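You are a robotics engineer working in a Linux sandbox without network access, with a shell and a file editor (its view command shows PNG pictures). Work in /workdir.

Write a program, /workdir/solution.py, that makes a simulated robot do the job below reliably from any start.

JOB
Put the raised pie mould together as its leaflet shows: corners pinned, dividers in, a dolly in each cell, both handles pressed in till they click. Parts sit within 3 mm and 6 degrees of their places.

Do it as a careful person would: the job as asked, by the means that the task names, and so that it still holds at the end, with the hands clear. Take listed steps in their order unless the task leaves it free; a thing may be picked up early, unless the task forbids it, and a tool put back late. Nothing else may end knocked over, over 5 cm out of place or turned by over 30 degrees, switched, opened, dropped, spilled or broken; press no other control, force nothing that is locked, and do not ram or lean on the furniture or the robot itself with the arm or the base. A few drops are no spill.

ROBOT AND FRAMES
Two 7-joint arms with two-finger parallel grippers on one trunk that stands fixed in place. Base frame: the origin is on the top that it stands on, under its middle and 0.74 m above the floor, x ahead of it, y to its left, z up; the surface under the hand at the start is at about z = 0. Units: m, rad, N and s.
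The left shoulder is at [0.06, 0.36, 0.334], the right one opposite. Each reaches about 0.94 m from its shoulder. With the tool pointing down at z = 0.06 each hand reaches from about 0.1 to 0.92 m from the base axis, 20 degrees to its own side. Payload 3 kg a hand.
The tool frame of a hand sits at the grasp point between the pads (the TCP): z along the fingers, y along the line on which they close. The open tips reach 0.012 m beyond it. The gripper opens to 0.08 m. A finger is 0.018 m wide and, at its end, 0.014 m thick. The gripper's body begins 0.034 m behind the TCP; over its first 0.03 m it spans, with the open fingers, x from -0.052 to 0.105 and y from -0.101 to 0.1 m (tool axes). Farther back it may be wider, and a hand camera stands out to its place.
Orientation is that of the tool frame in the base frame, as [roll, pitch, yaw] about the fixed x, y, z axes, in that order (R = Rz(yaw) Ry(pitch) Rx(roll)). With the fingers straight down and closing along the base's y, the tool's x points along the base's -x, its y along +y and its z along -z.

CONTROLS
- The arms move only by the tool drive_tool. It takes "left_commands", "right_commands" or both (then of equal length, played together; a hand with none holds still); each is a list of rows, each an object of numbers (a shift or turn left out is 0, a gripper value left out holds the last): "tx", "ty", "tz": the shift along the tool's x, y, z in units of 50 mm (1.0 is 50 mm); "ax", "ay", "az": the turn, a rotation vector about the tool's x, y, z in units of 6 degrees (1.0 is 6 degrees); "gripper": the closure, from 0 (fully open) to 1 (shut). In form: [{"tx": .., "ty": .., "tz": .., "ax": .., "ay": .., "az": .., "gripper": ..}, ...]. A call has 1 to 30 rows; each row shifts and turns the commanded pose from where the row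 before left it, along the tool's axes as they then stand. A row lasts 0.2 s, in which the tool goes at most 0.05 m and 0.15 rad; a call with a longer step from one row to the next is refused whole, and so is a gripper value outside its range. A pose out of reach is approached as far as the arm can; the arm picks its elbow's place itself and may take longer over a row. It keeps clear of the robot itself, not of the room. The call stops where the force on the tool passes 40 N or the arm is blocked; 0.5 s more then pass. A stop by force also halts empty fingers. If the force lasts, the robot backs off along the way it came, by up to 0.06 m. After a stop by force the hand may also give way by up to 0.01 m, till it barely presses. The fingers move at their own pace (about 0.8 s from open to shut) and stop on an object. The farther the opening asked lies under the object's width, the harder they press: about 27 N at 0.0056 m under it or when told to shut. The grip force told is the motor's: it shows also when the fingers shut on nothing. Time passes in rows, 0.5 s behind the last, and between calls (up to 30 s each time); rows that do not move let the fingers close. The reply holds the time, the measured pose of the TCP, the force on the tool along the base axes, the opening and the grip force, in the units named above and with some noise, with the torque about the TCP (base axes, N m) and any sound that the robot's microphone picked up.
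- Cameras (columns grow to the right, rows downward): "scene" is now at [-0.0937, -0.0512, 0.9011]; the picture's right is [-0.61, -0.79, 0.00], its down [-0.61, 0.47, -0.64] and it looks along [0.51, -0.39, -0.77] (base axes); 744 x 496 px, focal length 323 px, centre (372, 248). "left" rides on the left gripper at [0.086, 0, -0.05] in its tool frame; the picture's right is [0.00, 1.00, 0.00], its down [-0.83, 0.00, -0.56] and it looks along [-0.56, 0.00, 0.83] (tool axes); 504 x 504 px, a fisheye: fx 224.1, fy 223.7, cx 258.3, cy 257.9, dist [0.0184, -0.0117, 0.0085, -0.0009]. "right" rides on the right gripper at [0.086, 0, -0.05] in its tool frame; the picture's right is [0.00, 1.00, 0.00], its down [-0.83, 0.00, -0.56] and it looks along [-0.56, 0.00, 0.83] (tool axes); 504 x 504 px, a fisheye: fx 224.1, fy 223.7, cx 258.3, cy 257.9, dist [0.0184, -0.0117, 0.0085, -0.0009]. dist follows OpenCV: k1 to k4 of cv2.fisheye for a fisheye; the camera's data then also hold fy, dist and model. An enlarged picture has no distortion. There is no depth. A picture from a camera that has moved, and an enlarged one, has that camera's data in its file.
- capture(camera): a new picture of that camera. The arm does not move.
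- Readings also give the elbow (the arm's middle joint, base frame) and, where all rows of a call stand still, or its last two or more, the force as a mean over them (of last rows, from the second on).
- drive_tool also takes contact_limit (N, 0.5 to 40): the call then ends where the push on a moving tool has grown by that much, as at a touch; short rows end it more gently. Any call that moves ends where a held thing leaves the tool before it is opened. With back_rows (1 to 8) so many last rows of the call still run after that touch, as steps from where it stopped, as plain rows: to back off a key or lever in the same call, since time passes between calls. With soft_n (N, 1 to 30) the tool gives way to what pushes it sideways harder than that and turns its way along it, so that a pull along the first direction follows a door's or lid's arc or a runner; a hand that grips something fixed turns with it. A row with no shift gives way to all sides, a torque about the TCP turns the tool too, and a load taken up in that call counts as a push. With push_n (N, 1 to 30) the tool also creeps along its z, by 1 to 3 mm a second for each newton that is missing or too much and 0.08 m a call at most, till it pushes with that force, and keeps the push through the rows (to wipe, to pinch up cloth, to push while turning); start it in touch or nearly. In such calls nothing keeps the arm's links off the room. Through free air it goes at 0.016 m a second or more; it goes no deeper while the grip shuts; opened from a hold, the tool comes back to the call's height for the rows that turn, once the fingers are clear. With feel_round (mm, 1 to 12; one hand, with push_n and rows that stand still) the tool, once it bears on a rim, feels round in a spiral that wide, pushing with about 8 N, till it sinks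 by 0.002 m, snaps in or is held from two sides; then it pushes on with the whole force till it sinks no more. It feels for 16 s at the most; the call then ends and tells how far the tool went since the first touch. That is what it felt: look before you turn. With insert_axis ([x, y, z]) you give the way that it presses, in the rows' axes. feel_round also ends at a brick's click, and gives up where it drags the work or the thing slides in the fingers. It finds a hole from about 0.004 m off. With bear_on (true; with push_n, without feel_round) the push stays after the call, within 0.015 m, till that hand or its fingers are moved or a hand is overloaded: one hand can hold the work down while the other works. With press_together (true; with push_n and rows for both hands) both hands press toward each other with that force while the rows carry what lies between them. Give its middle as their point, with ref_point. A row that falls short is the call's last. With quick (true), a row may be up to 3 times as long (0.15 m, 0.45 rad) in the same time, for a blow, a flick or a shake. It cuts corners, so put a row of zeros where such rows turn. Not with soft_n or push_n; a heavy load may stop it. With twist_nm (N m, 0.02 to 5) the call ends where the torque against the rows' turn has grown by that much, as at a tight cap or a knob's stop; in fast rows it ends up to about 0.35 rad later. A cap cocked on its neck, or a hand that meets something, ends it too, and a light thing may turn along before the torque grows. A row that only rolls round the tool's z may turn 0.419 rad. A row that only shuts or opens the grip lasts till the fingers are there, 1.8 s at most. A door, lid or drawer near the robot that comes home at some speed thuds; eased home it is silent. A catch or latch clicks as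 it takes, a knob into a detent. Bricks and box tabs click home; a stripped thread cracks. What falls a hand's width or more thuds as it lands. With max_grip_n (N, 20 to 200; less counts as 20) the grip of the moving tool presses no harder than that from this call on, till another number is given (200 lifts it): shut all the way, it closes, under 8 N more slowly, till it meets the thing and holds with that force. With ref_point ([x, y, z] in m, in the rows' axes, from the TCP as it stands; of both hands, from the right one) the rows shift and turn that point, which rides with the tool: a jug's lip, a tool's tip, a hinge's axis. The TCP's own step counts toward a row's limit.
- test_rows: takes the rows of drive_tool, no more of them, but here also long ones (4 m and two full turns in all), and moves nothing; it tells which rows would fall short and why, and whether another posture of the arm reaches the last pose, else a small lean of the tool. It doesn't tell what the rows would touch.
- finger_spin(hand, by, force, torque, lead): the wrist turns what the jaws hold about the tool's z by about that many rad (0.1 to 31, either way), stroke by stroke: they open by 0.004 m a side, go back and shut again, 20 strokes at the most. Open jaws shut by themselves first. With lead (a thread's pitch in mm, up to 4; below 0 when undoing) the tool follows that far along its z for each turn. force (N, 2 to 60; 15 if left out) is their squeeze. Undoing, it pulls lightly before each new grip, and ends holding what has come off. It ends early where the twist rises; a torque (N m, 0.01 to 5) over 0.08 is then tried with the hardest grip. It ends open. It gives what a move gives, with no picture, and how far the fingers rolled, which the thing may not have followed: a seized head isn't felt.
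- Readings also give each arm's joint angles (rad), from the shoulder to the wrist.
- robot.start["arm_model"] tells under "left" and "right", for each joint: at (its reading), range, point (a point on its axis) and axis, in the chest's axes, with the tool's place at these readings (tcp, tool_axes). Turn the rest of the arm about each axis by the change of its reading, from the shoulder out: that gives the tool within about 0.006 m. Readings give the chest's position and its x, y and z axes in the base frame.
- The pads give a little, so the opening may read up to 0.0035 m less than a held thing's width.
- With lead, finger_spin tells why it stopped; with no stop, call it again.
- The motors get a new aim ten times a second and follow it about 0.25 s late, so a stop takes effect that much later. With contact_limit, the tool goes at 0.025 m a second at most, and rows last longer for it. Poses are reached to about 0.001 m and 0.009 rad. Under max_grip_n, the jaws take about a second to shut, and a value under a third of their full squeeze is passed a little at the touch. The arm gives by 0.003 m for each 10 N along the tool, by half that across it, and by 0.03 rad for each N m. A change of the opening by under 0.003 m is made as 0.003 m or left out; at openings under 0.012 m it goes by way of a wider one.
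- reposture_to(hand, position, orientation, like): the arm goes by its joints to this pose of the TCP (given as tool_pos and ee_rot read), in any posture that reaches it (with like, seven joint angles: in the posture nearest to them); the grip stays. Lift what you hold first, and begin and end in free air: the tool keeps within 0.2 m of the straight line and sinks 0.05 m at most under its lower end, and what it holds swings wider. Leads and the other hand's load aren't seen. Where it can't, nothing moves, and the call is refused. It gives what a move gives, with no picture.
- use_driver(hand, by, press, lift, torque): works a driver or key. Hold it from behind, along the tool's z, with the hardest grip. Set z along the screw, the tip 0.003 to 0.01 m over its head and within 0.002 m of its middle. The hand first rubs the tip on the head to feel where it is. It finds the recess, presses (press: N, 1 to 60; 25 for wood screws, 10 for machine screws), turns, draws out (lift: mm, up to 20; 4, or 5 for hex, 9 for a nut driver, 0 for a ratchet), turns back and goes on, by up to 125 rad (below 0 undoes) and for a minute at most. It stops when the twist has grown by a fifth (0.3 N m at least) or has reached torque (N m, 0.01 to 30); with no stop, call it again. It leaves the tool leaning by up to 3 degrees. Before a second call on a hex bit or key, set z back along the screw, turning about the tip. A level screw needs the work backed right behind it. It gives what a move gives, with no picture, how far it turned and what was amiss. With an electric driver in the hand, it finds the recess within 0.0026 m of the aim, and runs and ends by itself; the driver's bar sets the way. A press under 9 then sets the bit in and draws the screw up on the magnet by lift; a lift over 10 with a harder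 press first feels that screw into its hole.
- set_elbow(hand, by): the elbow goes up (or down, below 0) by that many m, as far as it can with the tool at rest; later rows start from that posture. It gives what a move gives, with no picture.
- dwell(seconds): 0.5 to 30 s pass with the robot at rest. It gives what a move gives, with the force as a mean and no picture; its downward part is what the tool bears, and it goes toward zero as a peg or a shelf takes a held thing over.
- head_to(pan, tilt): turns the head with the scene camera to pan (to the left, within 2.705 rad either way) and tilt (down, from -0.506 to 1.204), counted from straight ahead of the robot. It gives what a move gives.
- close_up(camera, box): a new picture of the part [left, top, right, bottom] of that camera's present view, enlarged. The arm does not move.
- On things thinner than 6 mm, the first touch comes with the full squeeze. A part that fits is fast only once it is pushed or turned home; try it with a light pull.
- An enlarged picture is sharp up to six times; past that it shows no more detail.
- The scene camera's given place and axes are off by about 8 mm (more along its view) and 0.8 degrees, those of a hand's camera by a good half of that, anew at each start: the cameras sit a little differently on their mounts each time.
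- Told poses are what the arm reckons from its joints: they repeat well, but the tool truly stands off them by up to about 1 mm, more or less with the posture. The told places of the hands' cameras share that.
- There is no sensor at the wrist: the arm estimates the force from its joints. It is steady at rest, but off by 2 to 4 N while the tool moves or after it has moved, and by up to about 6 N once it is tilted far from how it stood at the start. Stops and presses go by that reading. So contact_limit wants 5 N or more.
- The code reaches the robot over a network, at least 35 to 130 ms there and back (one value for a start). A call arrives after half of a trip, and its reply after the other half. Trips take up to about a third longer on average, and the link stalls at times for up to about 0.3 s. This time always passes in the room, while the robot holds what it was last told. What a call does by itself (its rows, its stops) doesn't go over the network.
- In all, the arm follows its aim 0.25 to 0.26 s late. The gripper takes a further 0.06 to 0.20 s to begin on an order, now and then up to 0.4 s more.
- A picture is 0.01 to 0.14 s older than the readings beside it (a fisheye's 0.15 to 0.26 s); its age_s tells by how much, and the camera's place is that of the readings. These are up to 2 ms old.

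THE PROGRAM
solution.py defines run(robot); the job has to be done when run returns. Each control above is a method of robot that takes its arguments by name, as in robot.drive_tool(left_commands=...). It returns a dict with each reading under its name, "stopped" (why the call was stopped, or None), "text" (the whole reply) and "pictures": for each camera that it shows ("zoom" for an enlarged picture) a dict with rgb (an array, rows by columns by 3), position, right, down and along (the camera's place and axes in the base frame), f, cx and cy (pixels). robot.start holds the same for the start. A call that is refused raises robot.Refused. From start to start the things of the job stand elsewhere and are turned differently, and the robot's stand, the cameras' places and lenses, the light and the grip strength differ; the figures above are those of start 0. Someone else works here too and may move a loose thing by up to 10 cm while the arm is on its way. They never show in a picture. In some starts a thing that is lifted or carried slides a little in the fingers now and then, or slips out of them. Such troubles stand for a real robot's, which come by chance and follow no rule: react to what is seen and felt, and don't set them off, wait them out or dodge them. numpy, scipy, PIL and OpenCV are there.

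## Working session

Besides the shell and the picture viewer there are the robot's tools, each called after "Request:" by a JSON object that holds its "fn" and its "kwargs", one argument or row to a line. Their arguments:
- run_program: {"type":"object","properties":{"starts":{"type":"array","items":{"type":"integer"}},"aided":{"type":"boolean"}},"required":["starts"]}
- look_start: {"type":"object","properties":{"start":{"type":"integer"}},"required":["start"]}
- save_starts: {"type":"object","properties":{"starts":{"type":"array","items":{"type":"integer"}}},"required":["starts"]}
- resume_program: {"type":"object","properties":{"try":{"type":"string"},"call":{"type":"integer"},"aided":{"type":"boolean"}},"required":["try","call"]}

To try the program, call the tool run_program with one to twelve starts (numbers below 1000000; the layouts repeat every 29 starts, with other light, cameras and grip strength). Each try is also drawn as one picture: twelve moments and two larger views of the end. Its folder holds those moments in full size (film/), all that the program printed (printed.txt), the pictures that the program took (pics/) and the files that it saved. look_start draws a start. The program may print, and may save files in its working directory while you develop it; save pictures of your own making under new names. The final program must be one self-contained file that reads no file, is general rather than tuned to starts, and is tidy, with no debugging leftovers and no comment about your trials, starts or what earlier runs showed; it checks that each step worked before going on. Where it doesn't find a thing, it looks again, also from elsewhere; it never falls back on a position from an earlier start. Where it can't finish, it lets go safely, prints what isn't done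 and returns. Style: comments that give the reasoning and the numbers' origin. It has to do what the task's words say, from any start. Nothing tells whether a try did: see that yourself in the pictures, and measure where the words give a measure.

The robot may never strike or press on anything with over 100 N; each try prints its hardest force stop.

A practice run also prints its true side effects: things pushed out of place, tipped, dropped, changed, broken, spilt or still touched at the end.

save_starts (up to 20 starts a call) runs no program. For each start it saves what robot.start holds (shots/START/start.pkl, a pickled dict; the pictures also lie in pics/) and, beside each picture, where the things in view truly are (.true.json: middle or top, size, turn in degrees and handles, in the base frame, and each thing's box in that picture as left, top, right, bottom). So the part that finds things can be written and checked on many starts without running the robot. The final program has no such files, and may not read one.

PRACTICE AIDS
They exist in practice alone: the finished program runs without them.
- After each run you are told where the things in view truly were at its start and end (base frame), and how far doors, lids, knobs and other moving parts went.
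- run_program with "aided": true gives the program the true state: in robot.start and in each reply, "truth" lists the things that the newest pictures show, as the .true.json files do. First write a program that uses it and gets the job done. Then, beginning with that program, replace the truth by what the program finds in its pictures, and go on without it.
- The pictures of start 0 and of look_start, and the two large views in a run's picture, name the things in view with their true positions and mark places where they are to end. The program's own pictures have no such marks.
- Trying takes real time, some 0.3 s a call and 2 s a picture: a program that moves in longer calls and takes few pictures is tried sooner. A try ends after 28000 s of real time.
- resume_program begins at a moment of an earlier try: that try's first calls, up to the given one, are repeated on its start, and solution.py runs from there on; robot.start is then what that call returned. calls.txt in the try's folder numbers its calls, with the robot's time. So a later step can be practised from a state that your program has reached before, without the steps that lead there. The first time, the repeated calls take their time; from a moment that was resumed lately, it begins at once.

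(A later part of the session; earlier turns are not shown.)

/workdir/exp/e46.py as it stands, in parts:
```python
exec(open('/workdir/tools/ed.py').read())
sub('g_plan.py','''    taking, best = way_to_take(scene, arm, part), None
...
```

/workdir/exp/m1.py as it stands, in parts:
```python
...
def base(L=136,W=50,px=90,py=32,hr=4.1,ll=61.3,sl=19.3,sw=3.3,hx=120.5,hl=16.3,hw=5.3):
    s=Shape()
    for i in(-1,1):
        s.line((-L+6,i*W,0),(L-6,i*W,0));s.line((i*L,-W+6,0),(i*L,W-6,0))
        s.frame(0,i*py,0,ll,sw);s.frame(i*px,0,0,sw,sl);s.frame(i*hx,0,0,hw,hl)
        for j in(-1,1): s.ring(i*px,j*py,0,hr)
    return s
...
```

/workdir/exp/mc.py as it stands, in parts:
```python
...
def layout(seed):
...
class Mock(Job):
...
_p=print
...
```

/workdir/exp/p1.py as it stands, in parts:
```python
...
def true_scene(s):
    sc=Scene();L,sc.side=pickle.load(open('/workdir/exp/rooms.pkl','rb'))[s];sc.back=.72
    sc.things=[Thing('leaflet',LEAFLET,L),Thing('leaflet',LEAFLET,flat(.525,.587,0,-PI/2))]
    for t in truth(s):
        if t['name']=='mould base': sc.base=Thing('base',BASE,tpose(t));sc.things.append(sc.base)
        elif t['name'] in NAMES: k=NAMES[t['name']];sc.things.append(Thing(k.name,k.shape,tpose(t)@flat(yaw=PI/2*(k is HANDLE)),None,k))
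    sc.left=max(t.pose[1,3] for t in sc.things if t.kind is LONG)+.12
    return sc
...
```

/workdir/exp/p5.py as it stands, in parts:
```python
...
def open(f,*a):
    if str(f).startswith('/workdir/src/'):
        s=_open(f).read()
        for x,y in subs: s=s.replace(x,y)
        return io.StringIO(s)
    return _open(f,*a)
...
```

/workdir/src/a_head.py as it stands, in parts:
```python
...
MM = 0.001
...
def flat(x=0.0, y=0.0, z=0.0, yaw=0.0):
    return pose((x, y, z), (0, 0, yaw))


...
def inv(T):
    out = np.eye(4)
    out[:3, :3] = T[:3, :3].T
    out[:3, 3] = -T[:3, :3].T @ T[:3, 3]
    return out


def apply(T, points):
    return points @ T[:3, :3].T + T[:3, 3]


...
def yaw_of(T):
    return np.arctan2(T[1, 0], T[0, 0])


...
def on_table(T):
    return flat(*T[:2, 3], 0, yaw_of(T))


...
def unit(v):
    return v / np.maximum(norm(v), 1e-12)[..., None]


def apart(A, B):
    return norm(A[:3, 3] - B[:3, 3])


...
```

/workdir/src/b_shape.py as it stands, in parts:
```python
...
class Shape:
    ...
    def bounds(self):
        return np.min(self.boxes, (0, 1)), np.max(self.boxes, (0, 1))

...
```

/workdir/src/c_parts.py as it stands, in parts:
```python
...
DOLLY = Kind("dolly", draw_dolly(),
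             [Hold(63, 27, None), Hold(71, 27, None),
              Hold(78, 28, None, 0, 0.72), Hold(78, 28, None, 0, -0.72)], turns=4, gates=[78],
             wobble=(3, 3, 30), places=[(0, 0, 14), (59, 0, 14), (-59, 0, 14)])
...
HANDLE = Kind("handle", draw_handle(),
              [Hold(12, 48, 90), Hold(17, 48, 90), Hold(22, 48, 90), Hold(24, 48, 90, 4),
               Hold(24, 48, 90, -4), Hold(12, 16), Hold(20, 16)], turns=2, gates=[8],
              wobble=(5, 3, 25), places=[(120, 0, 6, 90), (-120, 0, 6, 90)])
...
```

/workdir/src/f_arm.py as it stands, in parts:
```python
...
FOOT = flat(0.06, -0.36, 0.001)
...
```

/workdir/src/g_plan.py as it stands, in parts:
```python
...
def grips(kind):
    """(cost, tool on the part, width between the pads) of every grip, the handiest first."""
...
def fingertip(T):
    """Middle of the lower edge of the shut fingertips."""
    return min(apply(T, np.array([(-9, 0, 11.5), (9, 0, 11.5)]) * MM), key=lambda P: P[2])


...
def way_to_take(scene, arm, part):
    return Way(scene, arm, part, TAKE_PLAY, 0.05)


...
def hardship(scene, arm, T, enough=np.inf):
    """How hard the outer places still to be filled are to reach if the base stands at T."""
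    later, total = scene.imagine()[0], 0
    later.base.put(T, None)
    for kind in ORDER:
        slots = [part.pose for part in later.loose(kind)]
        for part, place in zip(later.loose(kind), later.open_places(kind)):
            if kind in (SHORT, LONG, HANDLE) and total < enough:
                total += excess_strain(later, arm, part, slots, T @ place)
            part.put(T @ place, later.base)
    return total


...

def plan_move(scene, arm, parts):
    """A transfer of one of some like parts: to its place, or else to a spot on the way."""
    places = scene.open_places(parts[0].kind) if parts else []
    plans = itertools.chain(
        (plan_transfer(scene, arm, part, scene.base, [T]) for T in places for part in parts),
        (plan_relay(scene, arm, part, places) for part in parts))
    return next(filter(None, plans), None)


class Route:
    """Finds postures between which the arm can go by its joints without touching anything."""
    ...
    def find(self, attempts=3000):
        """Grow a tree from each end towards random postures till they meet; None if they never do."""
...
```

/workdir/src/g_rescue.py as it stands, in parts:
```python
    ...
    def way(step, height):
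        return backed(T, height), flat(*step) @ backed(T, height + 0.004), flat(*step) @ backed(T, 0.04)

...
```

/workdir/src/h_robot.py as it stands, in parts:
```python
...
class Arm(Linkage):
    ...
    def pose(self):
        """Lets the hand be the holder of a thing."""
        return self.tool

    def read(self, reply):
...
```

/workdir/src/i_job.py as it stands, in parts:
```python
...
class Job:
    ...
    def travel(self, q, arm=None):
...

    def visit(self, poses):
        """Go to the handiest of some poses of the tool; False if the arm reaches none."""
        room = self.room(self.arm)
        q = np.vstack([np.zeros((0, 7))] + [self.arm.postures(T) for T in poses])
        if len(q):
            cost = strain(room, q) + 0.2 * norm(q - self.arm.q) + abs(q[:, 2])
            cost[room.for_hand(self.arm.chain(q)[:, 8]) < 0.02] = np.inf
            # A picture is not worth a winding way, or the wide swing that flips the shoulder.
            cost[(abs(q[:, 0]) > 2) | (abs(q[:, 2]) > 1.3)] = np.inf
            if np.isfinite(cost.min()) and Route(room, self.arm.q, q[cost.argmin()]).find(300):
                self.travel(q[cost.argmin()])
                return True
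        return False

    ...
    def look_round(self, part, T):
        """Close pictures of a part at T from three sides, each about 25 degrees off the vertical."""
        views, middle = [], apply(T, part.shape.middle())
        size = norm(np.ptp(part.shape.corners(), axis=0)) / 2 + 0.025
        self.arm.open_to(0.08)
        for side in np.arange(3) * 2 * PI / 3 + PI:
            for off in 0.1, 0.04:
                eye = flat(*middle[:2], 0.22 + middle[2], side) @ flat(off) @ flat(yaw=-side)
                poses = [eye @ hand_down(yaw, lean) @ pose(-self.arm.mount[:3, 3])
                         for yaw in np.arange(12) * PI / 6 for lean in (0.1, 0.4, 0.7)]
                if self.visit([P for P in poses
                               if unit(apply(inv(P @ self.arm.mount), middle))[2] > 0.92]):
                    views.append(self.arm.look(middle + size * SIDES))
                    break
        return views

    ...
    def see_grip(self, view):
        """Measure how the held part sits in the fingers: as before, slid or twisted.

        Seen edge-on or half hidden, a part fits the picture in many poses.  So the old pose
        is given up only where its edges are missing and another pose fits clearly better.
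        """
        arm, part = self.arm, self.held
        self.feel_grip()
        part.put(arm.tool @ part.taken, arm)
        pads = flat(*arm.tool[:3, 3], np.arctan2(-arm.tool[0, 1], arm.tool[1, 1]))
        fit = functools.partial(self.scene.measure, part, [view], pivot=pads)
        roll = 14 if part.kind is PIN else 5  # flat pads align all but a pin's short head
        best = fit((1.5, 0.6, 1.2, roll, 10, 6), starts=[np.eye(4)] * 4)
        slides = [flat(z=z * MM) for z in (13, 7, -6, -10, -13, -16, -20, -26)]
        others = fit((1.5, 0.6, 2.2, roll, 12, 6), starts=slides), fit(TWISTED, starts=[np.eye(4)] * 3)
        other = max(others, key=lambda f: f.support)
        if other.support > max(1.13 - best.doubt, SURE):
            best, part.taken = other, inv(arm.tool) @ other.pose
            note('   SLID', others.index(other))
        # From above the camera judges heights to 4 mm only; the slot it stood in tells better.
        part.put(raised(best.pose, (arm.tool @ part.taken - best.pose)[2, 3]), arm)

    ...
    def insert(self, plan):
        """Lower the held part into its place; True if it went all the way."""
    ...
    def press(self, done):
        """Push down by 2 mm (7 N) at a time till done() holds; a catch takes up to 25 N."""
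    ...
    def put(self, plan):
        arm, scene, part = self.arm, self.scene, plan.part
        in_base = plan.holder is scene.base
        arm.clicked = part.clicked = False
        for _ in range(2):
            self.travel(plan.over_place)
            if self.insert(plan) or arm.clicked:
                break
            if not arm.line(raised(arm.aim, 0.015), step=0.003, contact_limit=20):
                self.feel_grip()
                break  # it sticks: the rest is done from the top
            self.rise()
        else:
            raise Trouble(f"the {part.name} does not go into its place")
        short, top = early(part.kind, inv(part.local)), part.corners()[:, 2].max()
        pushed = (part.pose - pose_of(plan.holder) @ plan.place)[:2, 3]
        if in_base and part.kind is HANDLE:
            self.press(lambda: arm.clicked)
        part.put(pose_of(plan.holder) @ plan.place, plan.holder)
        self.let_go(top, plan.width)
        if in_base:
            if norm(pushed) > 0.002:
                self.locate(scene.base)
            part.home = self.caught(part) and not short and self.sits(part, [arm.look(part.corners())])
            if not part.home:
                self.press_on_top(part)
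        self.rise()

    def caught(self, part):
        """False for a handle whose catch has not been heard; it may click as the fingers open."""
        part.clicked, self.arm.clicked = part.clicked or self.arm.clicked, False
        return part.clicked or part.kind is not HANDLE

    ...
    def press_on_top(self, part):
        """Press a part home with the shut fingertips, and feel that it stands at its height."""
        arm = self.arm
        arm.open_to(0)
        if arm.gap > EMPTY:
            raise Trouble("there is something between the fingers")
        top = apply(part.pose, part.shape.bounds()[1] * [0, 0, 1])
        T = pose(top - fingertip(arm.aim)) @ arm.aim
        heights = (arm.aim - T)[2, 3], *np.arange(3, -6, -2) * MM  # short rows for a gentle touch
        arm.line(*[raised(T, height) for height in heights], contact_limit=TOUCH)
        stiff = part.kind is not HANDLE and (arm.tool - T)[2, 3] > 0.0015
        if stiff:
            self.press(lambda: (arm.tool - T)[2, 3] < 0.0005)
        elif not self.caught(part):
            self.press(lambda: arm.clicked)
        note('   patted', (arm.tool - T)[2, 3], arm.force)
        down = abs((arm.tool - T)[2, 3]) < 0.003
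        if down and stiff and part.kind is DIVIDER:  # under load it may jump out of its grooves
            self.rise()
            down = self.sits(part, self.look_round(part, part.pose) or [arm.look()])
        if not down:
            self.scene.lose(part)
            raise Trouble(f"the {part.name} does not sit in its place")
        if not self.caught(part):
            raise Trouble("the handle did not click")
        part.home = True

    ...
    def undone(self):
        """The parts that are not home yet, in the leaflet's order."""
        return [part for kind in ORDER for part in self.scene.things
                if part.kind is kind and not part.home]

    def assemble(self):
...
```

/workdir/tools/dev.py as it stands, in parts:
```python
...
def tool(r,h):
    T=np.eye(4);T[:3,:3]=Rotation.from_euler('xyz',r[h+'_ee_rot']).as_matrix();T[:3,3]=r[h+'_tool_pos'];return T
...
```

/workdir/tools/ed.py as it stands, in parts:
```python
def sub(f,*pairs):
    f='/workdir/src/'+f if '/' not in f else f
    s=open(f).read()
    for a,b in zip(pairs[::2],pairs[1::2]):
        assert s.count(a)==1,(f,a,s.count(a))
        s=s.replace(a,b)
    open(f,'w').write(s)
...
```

```bash
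cd /workdir && cat > /tmp/e1.py <<'E'
exec(open('/workdir/tools/ed.py').read())
f='i_job'
sub(f,'''    def visit(self, poses):
        """Go to the handiest of some poses of the tool; False if the arm reaches none."""
''','''    def visit(self, poses, attempts=3000):
        """Go to the handiest of some poses of the tool; False if the arm finds no way to it."""
''','''            # A picture is not worth a winding way, or the wide swing that flips the shoulder.
''','''            # A picture is not worth the wide swing that flips the shoulder.
''','''            if np.isfinite(cost.min()) and Route(room, self.arm.q, q[cost.argmin()]).find(300):
                self.travel(q[cost.argmin()])
''','''            best = q[cost.argmin()]
            if np.isfinite(cost.min()) and Route(room, self.arm.q, best).find(attempts):
                self.travel(best)
''','''                if self.visit([P for P in poses
                               if unit(apply(inv(P @ self.arm.mount), middle))[2] > 0.92]):
''','''                facing = [P for P in poses if unit(apply(inv(P @ self.arm.mount), middle))[2] > 0.92]
                if self.visit(facing, attempts=300):  # one of three is not worth a winding way
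''','''        slides = [flat(z=z * MM) for z in (13, 7, -6, -10, -13, -16, -20, -26)]
''','''        grasped = part.shape.bounds()[1][2] - fingertip(inv(part.local))[2]  # further, and it is out
        slides = [flat(z=z * MM) for z in (13, 7, -6, -10, -13, -16, -20, -26) if -z * MM < grasped]
''','''            if self.insert(plan) or arm.clicked:
                break
''','''            seated, stop = self.insert(plan), arm.tool[2, 3]
            if in_base and part.kind is HANDLE:  # if it has slid, only the click tells that it is in
                self.press(lambda: arm.clicked or stop - arm.tool[2, 3] > part.kind.gates[0])
            if seated or arm.clicked:
                break
''','''        if in_base and part.kind is HANDLE:
            self.press(lambda: arm.clicked)
        part.put(''','''        part.put(''','''        elif not self.caught(part):
            self.press(lambda: arm.clicked)
''','''        elif not self.caught(part):  # one that stands on the rim, or has toppled, would shoot away
            self.press(lambda: arm.clicked or abs((arm.tool - T)[2, 3]) > 0.004)
''')
E
cat tools/ed.py; python /tmp/e1.py; grep -n "gates" src/c_parts.py; cat /tmp/mc32.txt | cut -c1-150 | head -30
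```

```text
def sub(f,*pairs):
    f='/workdir/src/'+f if '/' not in f else f
    s=open(f).read()
    for a,b in zip(pairs[::2],pairs[1::2]):
        assert s.count(a)==1,(f,a,s.count(a))
        s=s.replace(a,b)
    open(f,'w').write(s)
def between(f,a,b,new):
    f='/workdir/src/'+f;s=open(f).read();assert s.count(a)==1,(a,s.count(a));i=s.index(a);j=s.index(b,i) if b else len(s)
    open(f,'w').write(s[:i]+new+s[j:])
191:    gates:  heights above its place at which it has to meet a slot, a hole or a groove
197:    def __init__(self, name, shape, holds, turns, gates, wobble, places, sunk=0):
199:        self.gates, self.sunk = np.array(gates) * MM, sunk * MM
212:             [Hold(42, 4), Hold(48, 4), Hold(42, 47.3, 90, cost=3)], turns=2, gates=[8],
216:            turns=1, gates=[32, 8], wobble=(30, 2, 8), places=[(0, 32, 6, 0), (0, -32, 6, 180)])
217:PIN = Kind("pin", draw_pin(), [Hold(60, 14, None)], turns=None, gates=[67], wobble=(25, 25, 0),
220:               [Hold(51, 3), Hold(60, 3), Hold(40, 59, 90, cost=5)], turns=2, gates=[60],
225:              Hold(78, 28, None, 0, 0.72), Hold(78, 28, None, 0, -0.72)], turns=4, gates=[78],
230:               Hold(24, 48, 90, -4), Hold(12, 16), Hold(20, 16)], turns=2, gates=[8],
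layout 0.013942480087280273Traceback (most recent call last):
  File "/tmp/e1.py", line 3, in <module>
    sub(f,'''    def visit(self, poses):
    ~~~^^^^^^^^^^^^^^^^^^^^^^^^^^^^^^^^^
            """Go to the handiest of some poses of the tool; False if the arm reaches none."""
            ^^^^^^^^^^^^^^^^^^^^^^^^^^^^^^^^^^^^^^^^^^^^^^^^^^^^^^^^^^^^^^^^^^^^^^^^^^^^^^^^^^
    ...<28 lines>...
                self.press(lambda: arm.clicked or abs((arm.tool - T)[2, 3]) > 0.004)
                ^^^^^^^^^^^^^^^^^^^^^^^^^^^^^^^^^^^^^^^^^^^^^^^^^^^^^^^^^^^^^^^^^^^^
    ''')
    ^^^^
  File "<string>", line 3, in sub
FileNotFoundError: [Errno 2] No such file or directory: '/workdir/src/i_job'
```

```bash
cd /workdir && sed -i "s/^f='i_job'/f='i_job.py'/" /tmp/e1.py && python /tmp/e1.py && sleep 120; cat /tmp/mc32.txt | cut -c1-150 | head -30; cat tools/case.py tools/resume.py exp/x9.py
```

```text
layout 0.013942480087280273
Timeout (0:03:20)!
Thread 0x00007fd8d84ed780 (most recent call first):
  File "/workdir/src/a_head.py", line 38 in pose
  File "/workdir/src/a_head.py", line 44 in flat
  File "/workdir/src/f_arm.py", line 33 in link
  File "/workdir/src/f_arm.py", line 57 in chain
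  File "/workdir/src/f_arm.py", line 102 in follow
  File "/workdir/src/g_plan.py", line 41 in descents
  File "/workdir/src/g_plan.py", line 94 in __call__
  File "/workdir/src/g_plan.py", line 121 in plan_transfer
  File "/workdir/src/g_plan.py", line 174 in plan_relay
  File "/workdir/src/g_plan.py", line 264 in <genexpr>
  File "/workdir/src/g_plan.py", line 265 in plan_move
  File "/workdir/src/i_job.py", line 670 in work_on
  File "/workdir/src/i_job.py", line 638 in persist
  File "/workdir/src/i_job.py", line 723 in assemble
  File "/workdir/exp/mc32.py", line 6 in <module>
# case.py RUN:SHOT[:lostname] ...: registers resume cases, prints the call numbers
import sys,json,os
f='/workdir/cases.json';C=json.load(open(f)) if os.path.exists(f) else {}
for a in sys.argv[1:]:
    run,shot,*name=a.split(':');L=[l.split() for l in open(f'/workdir/runs/{run}/calls.txt')];P=[l for l in L if l[-1] in('capture','close_up')]
    import pickle,glob;S=[s for g in sorted(glob.glob(f'/workdir/runs/{run}/shots*.pkl')) for s in pickle.load(open(g,'rb'))];l=P[len(P)-len(S)+int(shot)]
    C[a]=[float(l[1]),S[int(shot)]['q'].tolist()];print(run,'call',l[0],'time',l[1])
json.dump(C,open(f,'w'))
import json
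_init=Job.__init__
def _restored(job,robot):
    if robot.start['time']<1: return _init(job,robot)
    C=json.load(open('/workdir/cases.json'));key=min(C,key=lambda k:abs(C[k][0]-robot.start['time'])*.001+norm(np.array(C[k][1])-robot.start['right_joint angles']))
    run,shot,*name=key.split(':');S=[s for f in sorted(__import__('glob').glob(f'/workdir/runs/{run}/shots*.pkl')) for s in pickle.load(open(f,'rb'))];s=S[int(shot)];note('CASE',key,robot.start['time'],C[key][0])
    for c in ('right','left'): robot.start.setdefault('pictures',{}).update(robot.capture(camera=c)['pictures'])
    _init(job,robot);sc=job.scene;job.arm.mount=s['mount'];job.arm.calibrated=True
    job.unseen=[] if any(n=='tray' for n,T,h in s['things']) else [(Thing('tray',TRAY),[])]
    sc.side,sc.back,sc.left=s['room'];KD={k.name:k for k in ORDER};H=dict(base=sc.base,rack=sc.rack,block=sc.block,tray=Thing('tray',TRAY),right=job.arm,left=job.arm.other)
    for n,T,h in s['things']:
        t=H.get(n) or Thing(n,KD[n].shape if n in KD else LEAFLET,kind=KD.get(n));t.put(T,None);sc.things.append(t)
    for t,(n,T,h) in zip(sc.things,s['things']):
        if h: t.put(T,H[h]);t.home=t.clicked=h=='base'
        if h in('left','right'): t.taken=t.local;t.width=H[h].gap
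    for t,f in zip(sc.things,s.get('flags',[])): t.lost,t.astray,t.home=f
    if name: sc.lose(max((t for t in sc.things if t.name==name[0] and not t.holder),key=lambda t:t.pose[2,3]))
    for x in S[:8]:
        if x['data'].get('model')=='fisheye' and abs(x['tool'][2,3]-.34)<.01 and x['gap']<.05 and not x['things']:
            sc.first_views.append(View({**x['data'],'rgb':cv2.imdecode(x['png'],1)},x['camera']));_shots.append(x)
Job.__init__=_restored
_un=Job.undone
def _undone(self):
    if 'n0' not in _state: _state['n0']=len(_un(self))
    u=_un(self)
    return [] if len(u)<_state['n0'] and not any(t.astray or t.lost for t in self.scene.things) else u
Job.undone=_undone
Job.withdraw=lambda s:None
```

```bash
cd /workdir && cat > exp/mc32.py <<'E'
import sys
sys.argv=['x']
exec(open('/workdir/exp/mc.py').read())
t=time.time();sc=layout(32);j=Mock(sc)
_p('side',sc.side,'back',sc.back,[(x.name,x.pose[:2,3].round(3),round(np.degrees(yaw_of(x.pose)))) for x in sc.things if not x.holder])
_r=plan_relay
def plan_relay(scene,arm,part,places):
    _p('relay',j.o,part.name,part.pose[:2,3],[T[:2,3] for T in places],len(j.undone()),sc.base.pose[:2,3],np.degrees(yaw_of(sc.base.pose)),time.time()-t,flush=True)
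    r=_r(scene,arm,part,places);_p('  ->',r and r.cost,time.time()-t,flush=True);return r
j.assemble();_p(j.o,time.time()-t)
E
OMP_NUM_THREADS=1 timeout 400 python exp/mc32.py
```

```text
side -0.58 back 0.72 [('leaflet', array([ 0.533, -0.181]), -91), ('leaflet', array([0.525, 0.587]), -90), ('base', array([ 0.332, -0.195]), -94), ('rack', array([0.382, 0.073]), -90), ('block', array([ 0.387, -0.446]), -102), ('dolly', array([ 0.087, -0.508]), -62), ('dolly', array([ 0.462, -0.192]), 78), ('dolly', array([ 0.526, -0.523]), 155)]
relay  dolly [ 0.087 -0.508] [array([0.059, 0.   ])] 3 [ 0.332 -0.195] -94.13082245554887 31.272610425949097
  -> None 147.98016357421875
relay  ! dolly [ 0.087 -0.508] [array([0.059, 0.   ])] 3 [ 0.332 -0.195] -94.13082245554887 149.9662971496582
  -> None 266.966007232666
relay  ! ! dolly [ 0.087 -0.508] [array([0.059, 0.   ])] 3 [ 0.332 -0.195] -94.13082245554887 268.99466824531555
  -> None 385.6682198047638
relay  ! ! dolly [ 0.087 -0.508] [array([0.059, 0.   ])] 3 [ 0.332 -0.195] -94.13082245554887 387.6703975200653
```

```bash
cd /workdir && cat > exp/w3.py <<'E'
import sys
sys.argv=['x']
exec(open('/workdir/exp/mc.py').read())
R=[]
for k in range(29):
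    sc=true_scene(k)
    for d in sc.things:
        if d.kind is DOLLY: R.append((k,sc.side,*d.pose[:2,3],d.pose[1,3]-sc.side,apart(d.pose,on_table(FOOT))))
R=np.array(R)
_p(R[np.argsort(R[:,2])][:10]);_p(R[np.argsort(R[:,4])][:8]);_p(R[np.argsort(R[:,5])][:8]);_p(np.sort(R[::3,1]))
E
OMP_NUM_THREADS=1 python exp/w3.py
```

```text
[[16.    -0.88   0.051 -0.735  0.145  0.375]
 [24.    -0.58   0.064 -0.201  0.379  0.159]
 [21.    -0.78   0.088 -0.624  0.156  0.265]
 [27.    -0.88   0.095 -0.669  0.211  0.311]
 [ 0.    -0.88   0.102 -0.633  0.247  0.276]
 [ 4.    -0.58   0.105 -0.142  0.438  0.223]
 [18.    -0.78   0.118 -0.67   0.11   0.315]
 [19.    -0.78   0.121 -0.519  0.261  0.17 ]
 [17.    -0.88   0.131 -0.61   0.27   0.26 ]
 [13.    -0.88   0.134 -0.749  0.131  0.396]]
[[14.    -0.58   0.444 -0.546  0.034  0.427]
 [ 4.    -0.58   0.407 -0.535  0.045  0.389]
 [21.    -0.78   0.385 -0.729  0.051  0.492]
 [27.    -0.88   0.36  -0.828  0.052  0.556]
 [23.    -0.58   0.144 -0.509  0.071  0.171]
 [26.    -0.58   0.164 -0.507  0.073  0.18 ]
 [ 9.    -0.68   0.547 -0.598  0.082  0.542]
 [ 3.    -0.58   0.22  -0.497  0.083  0.211]]
[[ 7.    -0.78   0.14  -0.477  0.303  0.142]
 [18.    -0.78   0.141 -0.486  0.294  0.15 ]
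 [15.    -0.58   0.166 -0.47   0.11   0.153]
 [ 0.    -0.88   0.152 -0.485  0.395  0.155]
 [ 1.    -0.68   0.162 -0.477  0.203  0.155]
 [26.    -0.58   0.163 -0.24   0.34   0.158]
 [24.    -0.58   0.064 -0.201  0.379  0.159]
 [16.    -0.88   0.189 -0.458  0.422  0.162]]
[-0.88 -0.88 -0.88 -0.88 -0.88 -0.88 -0.88 -0.78 -0.78 -0.78 -0.78 -0.78 -0.78 -0.68 -0.68 -0.68 -0.68 -0.68 -0.58 -0.58 -0.58 -0.58 -0.58 -0.58 -0.58 -0.58 -0.58 -0.58]
```

```bash
cd /workdir && cat > /tmp/e2.py <<'E'
exec(open('/workdir/tools/ed.py').read())
sub('g_plan.py','''def plan_move(scene, arm, parts):
    """A transfer of one of some like parts: to its place, or else to a spot on the way."""
''','''def can_take(scene, arm, part):
    taking = way_to_take(scene, arm, part)
    return any(len(taking(part.pose @ grip, width)[1]) for _, grip, width in grips(part.kind))


def plan_move(scene, arm, parts):
    """A transfer of one of some like parts: to its place, or else to a spot on the way."""
    parts = [part for part in parts if part.holder is arm or can_take(scene, arm, part)]
''')
E
python /tmp/e2.py; cat src/g_rescue.py
```

```text
# ------------------------------------------------------- planning for a fallen part
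# A fallen part is picked up by whatever grip there is room for.  The left hand then takes it
# over in mid-air, and the right one takes it back with its usual grip.

MID_AIR = (0.28, -0.2, 0.22), (0.42, 0.05, 0.36)  # corners of the space where the hands meet
APART = 0.006  # between the hands: each arm may be 1 mm off, the part in the fingers 3 mm
SPARE = 0.002  # more for a grip that is yet to be taken


@functools.cache
def pinches(kind, ahead, lean, skew, count):
    """Random grips at a kind's PINCHES as rows like those of grips(), the firmest first.

    The tool points along `ahead` (part's frame), give or take `lean` about the line on which
    the fingers close; that line is off square by up to `skew`, which the pads set right.
    """
    part, rows = Boxes.of([(kind.shape, np.eye(4))]), []
    for xs, zs, axis, width in PINCHES[kind]:
        axis = unit(np.cross(Z, ahead + 1e-6 * X)) if axis is None else axis
        if abs(axis @ ahead) > 0.8:
            continue
        across, draw = unit(np.cross(axis, ahead)), functools.partial(RNG.uniform, size=count)
        points = np.c_[draw(*xs) * RNG.choice([-1, 1], count), np.zeros(count), draw(*zs)]
        if skew and not kind.turns:  # round: its x is towards the hand, and the pads may be off centre
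            points = points @ [unit(ahead * (X + Y)), Y, Z] + np.outer(7 * draw(-1, 1) ** 3, across)
        yaw, roll, tilt = (most * draw(-1, 1) ** 3 for most in (skew, skew, lean))
        turn = Rotation.from_euler("ZXZ", np.c_[yaw, roll, PI * RNG.integers(2, size=count)])
        R = np.c_[across, axis, np.cross(across, axis)] @ turn.as_matrix()
        # How far the fingertips go past the pinch: a thin part on the table leaves no room.
        depth = 11 * draw(0, 1) ** 2 - 1 if skew else np.full(count, 10)
        corner = 10.3 * abs(np.cos(tilt)) + 8.9 * abs(np.sin(tilt))
        tools = np.tile(np.eye(4), (count, 1, 1))
        tools[:, :3, 3] = (points + (depth - corner)[:, None] * R[:, :, 2]) * MM
        tools[:, :3, :3] = R @ Rotation.from_rotvec(np.outer(tilt, Y)).as_matrix()
        askew = np.hypot(yaw, roll)
        span = width + 3 * np.ceil((width / np.cos(askew) + 18 * np.tan(askew) - width - 1.5) / 3)
        cost = (0.3 * (10 - depth) + 0.05 * norm(points - kind.shape.middle() / MM)
                + 7 * askew + abs(tilt))
        # A leaning finger reaches a flat thing with its corner only: ask for 12 mm of either pad.
        firm = (depth + 3 - width / 2 * abs(roll) > 6 * abs(np.sin(2 * tilt))) & (span < 76)
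        for gap in np.unique(span[firm]):
            chosen = np.flatnonzero(firm & (span == gap))
            hand = hand_boxes(min(gap * MM + TAKE_PLAY, 0.08))
            for by in 0, 0.012, 0.024, 0.04:  # the tips have to get past knuckles and ribs
                if len(chosen):
                    chosen = chosen[part.to_boxes(hand, drawn(tools[chosen], by), 0.003) > 0.002]
            rows += [(cost[i], tools[i], gap * MM) for i in chosen]
    return sorted(rows, key=lambda row: row[0])


def stray_grips(taking, part):
    """Grips for a part that lies anyhow, of those for which the hand has room."""
    rows, found = pinches(part.kind, tuple(-part.pose[2, :3].round(2)), 1.4, 0.6, 20000), []
    for width in {row[2] for row in rows}:
        some, room = [row for row in rows if row[2] == width], taking.room(width)
        tools = part.pose @ np.array([row[1] for row in some])
        free = room.hand.lowest(tools) > HAND_ROOM
        if free.any():
            free[free] = room.for_hand(tools[free]) > HAND_ROOM
        found += itertools.compress(some, free)
    return sorted(found, key=lambda row: row[0])


def plan_pick(scene, arm, part, tries=600):
    """The firmest grip that the arm has on a part that lies anyhow, or None."""
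    taking, best = way_to_take(scene, arm, part), None
    rows = stray_grips(taking, part)
    for extra, grip, width in rows[::len(rows) // tries + 1]:
        if best and best.cost < extra + 0.6:
            break
        over, cost = taking(part.pose @ grip, width)
        total, least = extra + cost.min(initial=np.inf), best.cost if best else np.inf
        if total < least and not can_pass(part.kind, grip, width):
            total += 4  # it has to be laid down in the open and picked up anew
        if total < least:
            best = Plan(total, part, grip, width, over[cost.argmin()], pinch=True)
    return best


def way_out(room, T):
    """Three poses that lift a fallen part, with a step aside if something overhangs it."""
    def way(step, height):
        return backed(T, height), flat(*step) @ backed(T, height + 0.004), flat(*step) @ backed(T, 0.04)

    def tightness(choice):
        up, aside, _ = way(*choice)
        line = np.r_[np.linspace(T, up, 8), np.linspace(up, aside, 6),
                     np.linspace(aside, backed(aside, 0.08), 20)]
        lengths = norm(np.diff(line[:, :3, 3], axis=0))
        return lengths @ (0.02 + np.maximum(1 - room.for_hand(line[1:]) / 0.005, 0) ** 2)

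    choices = zip(RNG.uniform(-0.015, 0.015, (200, 2)), RNG.uniform(0.003, 0.03, 200))
    return way(*min([((0, 0), 0.01), *choices], key=tightness))


def plan_aside(scene, arm, part, away_from=FOOT):
    """A transfer of a part to any free spot that is a hand's width from a given pose, or None."""
    plans = (plan_transfer(scene, arm, part, holder, [T]) for holder, T in free_spots(scene, part, 80)
             if apart(pose_of(holder) @ T, away_from) > 0.2)
    return next(filter(None, itertools.islice(plans, 12)), None)


def plan_lay_down(scene, arm, part):
    """Posture and pose with which a hand lays a part on the bare table, as flat as it can."""
    room = Room(scene, arm, part.width + PUT_PLAY, without=part)
    poses = np.array([flat(*RNG.uniform((0.15, scene.side), (0.6, scene.left)))
                      @ flat(yaw=yaw) @ pose(turn=slant ** 3 * X) @ hand_down(0, lean)
                      for yaw, slant, lean in RNG.uniform((-PI, -1, -0.8), (PI, 1, 1.3), (3000, 3))])
    poses[:, 2, 3] -= Boxes.of([(part.shape, part.local)]).lowest(poses)
    free, up = floor_room(scene, part, poses @ part.local), (poses @ part.local)[:, 2, :3]
    cost = 0.06 * norm(up * (part.kind not in (PIN, DOLLY), 0, 1)) - free  # the rest are thin in y
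    for T in poses[free > 0.01][cost[free > 0.01].argsort()]:
        over, strains = descents(room, T, 0.05)
        if len(over):
            return over[strains.argmin()], T
    raise Trouble(f"there is no room to lay the {part.name} down")


def pushed(room, thing, T, step):
    """Yield the tool's and a thing's pose as shut fingers push it along, while both have room.

    The fingers are slippery, so they push square to the surface that they meet; the thing gives
    way as if its weight rested on all its edges alike.
    """
    P, points, hand = thing.pose, thing.shape.points[::4], hand_boxes(0)
    if not thing.kind:  # of a board only the top is drawn
        points = np.r_[points, points * (X + Y)]
    gyration = apply(P, points)[:, :2].var(0).sum()
    # Its pose is known to 2 mm, so some of its points seem to lie within what it touches.
    sunk = [(room.small.to_points(apply(raised(P, 0.002), points)) == 0).sum() + 6]
    while room.for_hand(T[None])[0] > HAND_ROOM and sunk[-1] <= sunk[0]:
        yield T, P
        T, world = pose(step) @ T, apply(P, points)
        probes = world[:, None] + 1e-4 * np.array([0 * X, X, Y])
        gaps = hand.to_points(apply(inv(raised(T, -0.002)), probes))
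        i = gaps[:, 0].argmin()
        normal = np.r_[gaps[i, 1:] - gaps[i, 0], 0] / 1e-4
        if gaps[i, 0] < 0.003:
            middle = apply(P, thing.shape.middle())
            moment = np.cross(world[i] - middle, normal)[2]
            push = (0.003 - gaps[i, 0]) / (normal @ normal + moment ** 2 / gyration + 0.1)
            P = pose(middle + push * normal, push * moment / gyration * Z) @ pose(-middle) @ P
            sunk.append((room.small.to_points(apply(raised(P, 0.002), points)) == 0).sum())
            off_the_table = step[0] < 0 and world[:, 0].min() < 0.02
            # Half of the 5 cm and 30 degrees by which the task lets other things move.
            too_far = apart(P, thing.pose) > 0.025 or norm(turn_of(inv(P) @ thing.pose)) > 0.25
            if off_the_table or room.large.to_points(world).min() == 0 or too_far and not thing.kind:
                return


def beside(scene, room, thing, count=4000):
    """Yield random poses of the shut hand with its tips just beside a thing, and low at it."""
    points, boxes = thing.corners(), Boxes.of(thing.bulk())
    hands = [hand_down(yaw, lean) for yaw, lean in RNG.normal((0, 0.15), (9, 0.5), (count, 2))]
    tools = np.array([pose(-fingertip(T)) @ T for T in hands])
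    offsets = tools[:, :3, 3].copy()
    low, high = points.min(0) - 0.025, np.r_[points.max(0)[:2] + 0.025, points[:, 2].mean()]
    for _ in range(60):
        tips = RNG.uniform(low, high, (count, 3))
        tips[:, 2] = np.maximum(tips[:, 2], scene.ground(tips) + 0.003)
        tools[:, :3, 3] = tips + offsets
        near = tools[abs(boxes.to_boxes(room.hand, tools, 0.01) - 0.006) < 0.003]
        yield from near[room.for_hand(near) > HAND_ROOM]


def pushes(scene, arm, thing):
    """Yield (cost, the thing's pose after it, posture, start, end) of random pushes at a thing."""
    around, beyond = Room(scene, arm, 0), Room(scene, arm, 0, without=thing)
    points = apply(thing.pose, thing.shape.points)
    for T in itertools.islice(beside(scene, around, thing), 1500):
        step = 0.002 * unit((points[RNG.integers(len(points))] - fingertip(T)) * (X + Y))
        over, cost = descents(around, T, 0.05)
        steps = RNG.integers(15, 45) if len(over) else 0
        way, q = list(itertools.islice(pushed(beyond, thing, T, step), steps)), over
        for end, P in way[::5] + way[-1:]:
            q = arm.follow(q, end)
            cost = np.maximum(cost, strain(beyond, q))
        if np.isfinite(cost).any() and norm(apply(P, thing.shape.points) - points).max() > 0.01:
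            yield cost.min(), P, over[cost.argmin()], T, end


def outlook(scene, arm, part):
    """How hard a fallen part is to pick up; with no grip at all, how far it is from open table."""
    pick, room = plan_pick(scene, arm, part, 30), Room(scene, arm, 0, without=part)
    around = Boxes.of(sum((other.bulk() for other in scene.present() if other is not part), []))
    points = apply(part.pose, part.shape.points)
    free = np.minimum(around.to_points(points), 0.04).mean()
    if pick:
        return pick.cost - 50 * free
    cornered = np.maximum(0.12 - room.large.to_points(points), 0).mean()  # half the hand's width
    return 99 - 500 * free + 100 * cornered + 70 * apart(part.pose, FOOT @ flat(0.3))


def plan_nudge(scene, arm, part):
    """(thing, posture, start, end) of the push that leaves the hand most room at a fallen part."""
    points = apply(part.pose, part.shape.points)
    boards = [board for board in (scene.base, scene.rack, scene.block) if not board.nudges
              and Boxes.of(board.bulk()).to_points(points).min() < 0.02 > points[:, 2].min() * 2]
    # The longer a part has held out, the less a push has to promise: it may tip or roll as well.
    least, best = outlook(scene, arm, part) + 2 * part.nudges, None
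    for thing in [part] + boards:
        for cost, P, *push in itertools.islice(pushes(scene, arm, thing), 25):
            later, twin = scene.imagine()
            twin[thing].put(P, None)
            if thing is part or floor_room(later, twin[thing], [P])[0] > 0.004:
                cost = 0.3 * cost + 3 * (thing is not part) + outlook(later, arm, twin[part])
                note('      nudge', thing.name, cost, (P - thing.pose)[:2, 3], yaw_of(P @ inv(thing.pose)))
                if cost < least:
                    least, best = cost, (thing, *push)
    if not best:
        raise Trouble(f"the hand has no way to get at the {part.name}")
    return best


def squared(kind, T, gap):
    """A part's pose in the hand once the pads, which shut to that gap, have set it square."""
    faces = [T[1, :3] * (X + Y if axis is None else axis)
             for _, _, axis, width in PINCHES[kind] if abs(width * MM - gap) < 0.005]
    face = unit(max(faces, key=norm, default=T[1, :3]))
    return pose(turn=np.cross(T[:3, :3] @ face, Y)) @ T


def lever(part, T, grip):
    """The arm on which a part at T pulls round the line between the pads by its weight."""
    return abs(np.cross(part.shape.middle() - grip[:3, 3], T[2, :3]) @ grip[:3, 1])


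def passable(given, given_width, taken, taken_width, spare=0):
    """Whether one hand can come to its grip on a part, and the other then leave its own."""
    giver, taker = (hand_boxes(round(width + TAKE_PLAY, 3)) for width in (given_width, taken_width))
    T = inv(given) @ taken
    return all(giver.to_boxes(taker, np.array([drawn(T, by), raised(T, by)])).min() > APART + spare
               for by in np.linspace(0, 0.1, 11))


@functools.cache
def helping_grips(kind):
    """Pinches from all sides, the firmest first; faces are held more firmly than edges."""
    rows = [(cost + 20 * width, grip, width)
            for ahead in SIDES for cost, grip, width in pinches(kind, tuple(ahead), 0, 0, 1)]
    return sorted(rows, key=lambda row: row[0])


def between_grips(kind, present, wanted, spare=0):
    """Yield the helping grips that go with the present grip and with one of the wanted ones."""
    for cost, *grip in helping_grips(kind):
        if passable(*present, *grip, spare):
            fitting = (extra for extra, *other in wanted if passable(*grip, *other, SPARE))
            yield from ((cost + extra, *grip) for extra in itertools.islice(fitting, 1))


def can_pass(kind, grip, width):
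    return any(between_grips(kind, (grip, width), grips(kind)[:40], SPARE))


def useful_grips(scene, arm, part):
    """The usual grips with which a part goes to a place, or at least to a spot on the way."""
    kind, rows = part.kind, []
    putting = way_to_put(scene, arm.beside(REST, 0.08), part)
    goals = [(0, scene.base.pose @ T) for T in scene.open_places(kind)]
    goals += [(4, pose_of(holder) @ T) for holder, T in free_spots(scene, part, 2)]
    for extra, grip, width in grips(kind)[:150]:
        costs = (detour + putting(raised(T @ turn @ grip, early(kind, grip)), width)[1].min(initial=np.inf)
                 for detour, T in goals for turn in kind.symmetries())
        rows += [(extra + cost, grip, width) for cost in itertools.islice(filter(np.isfinite, costs), 1)]
    return sorted(rows, key=lambda row: row[0])


def stations(scene, arm, part):
    """(cost, pose, posture) in which an arm holds its part out and can draw back, the best first."""
    room = Room(scene, arm.beside(REST, 0.08), part.width + TAKE_PLAY, without=part)
    grip, found = inv(part.local), []
    for turn in Rotation.random(200, RNG).as_rotvec():
        T = pose(RNG.uniform(*MID_AIR), turn)
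        back, cost = descents(room, T @ grip, LIFT, drawn)
        cost = cost + 0.2 * norm(back - arm.q) + 30 * lever(part, T, grip)
        best = arm.follow(back[[cost.argmin()]], T @ grip) if len(back) else []
        found += [(cost.min(), T, q) for q in best if joint_room(q) > 0]
    return sorted(found, key=lambda row: row[0])


def plan_pass(scene, giver, part):
    """The giver's posture, and the other arm's plan to take over the part that it holds."""
    taker, present, best = giver.other, (inv(part.local), part.width), None
    wanted = useful_grips(scene, giver if giver.name == "right" else taker, part)
    options = [(cost + 20, *grip, True) for cost, *grip in between_grips(part.kind, present, wanted)]
    if taker.name == "right":
        options += [(*row, False) for row in wanted if passable(*present, *row[1:])]
    held_out = [(cost, T, q, taker.beside(q, part.width + TAKE_PLAY))
                for cost, T, q in stations(scene, giver, part)[:50]]
    for extra, grip, width, pinch in sorted(options, key=lambda row: row[0])[:30]:
        for cost, T, q, other in held_out:
            if best and best[1].cost < extra + cost + 1:
                break
            over, more = descents(Room(scene, other, width + TAKE_PLAY, part), T @ grip, 0.09, drawn)
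            more = more + extra + cost + 0.2 * norm(over - taker.q) + 30 * lever(part, T, grip)
            if more.min(initial=np.inf) < (best[1].cost if best else np.inf):
                best = q, Plan(more.min(), part, grip, width, over[more.argmin()], pinch=pinch)
    return best or (None, None)
```

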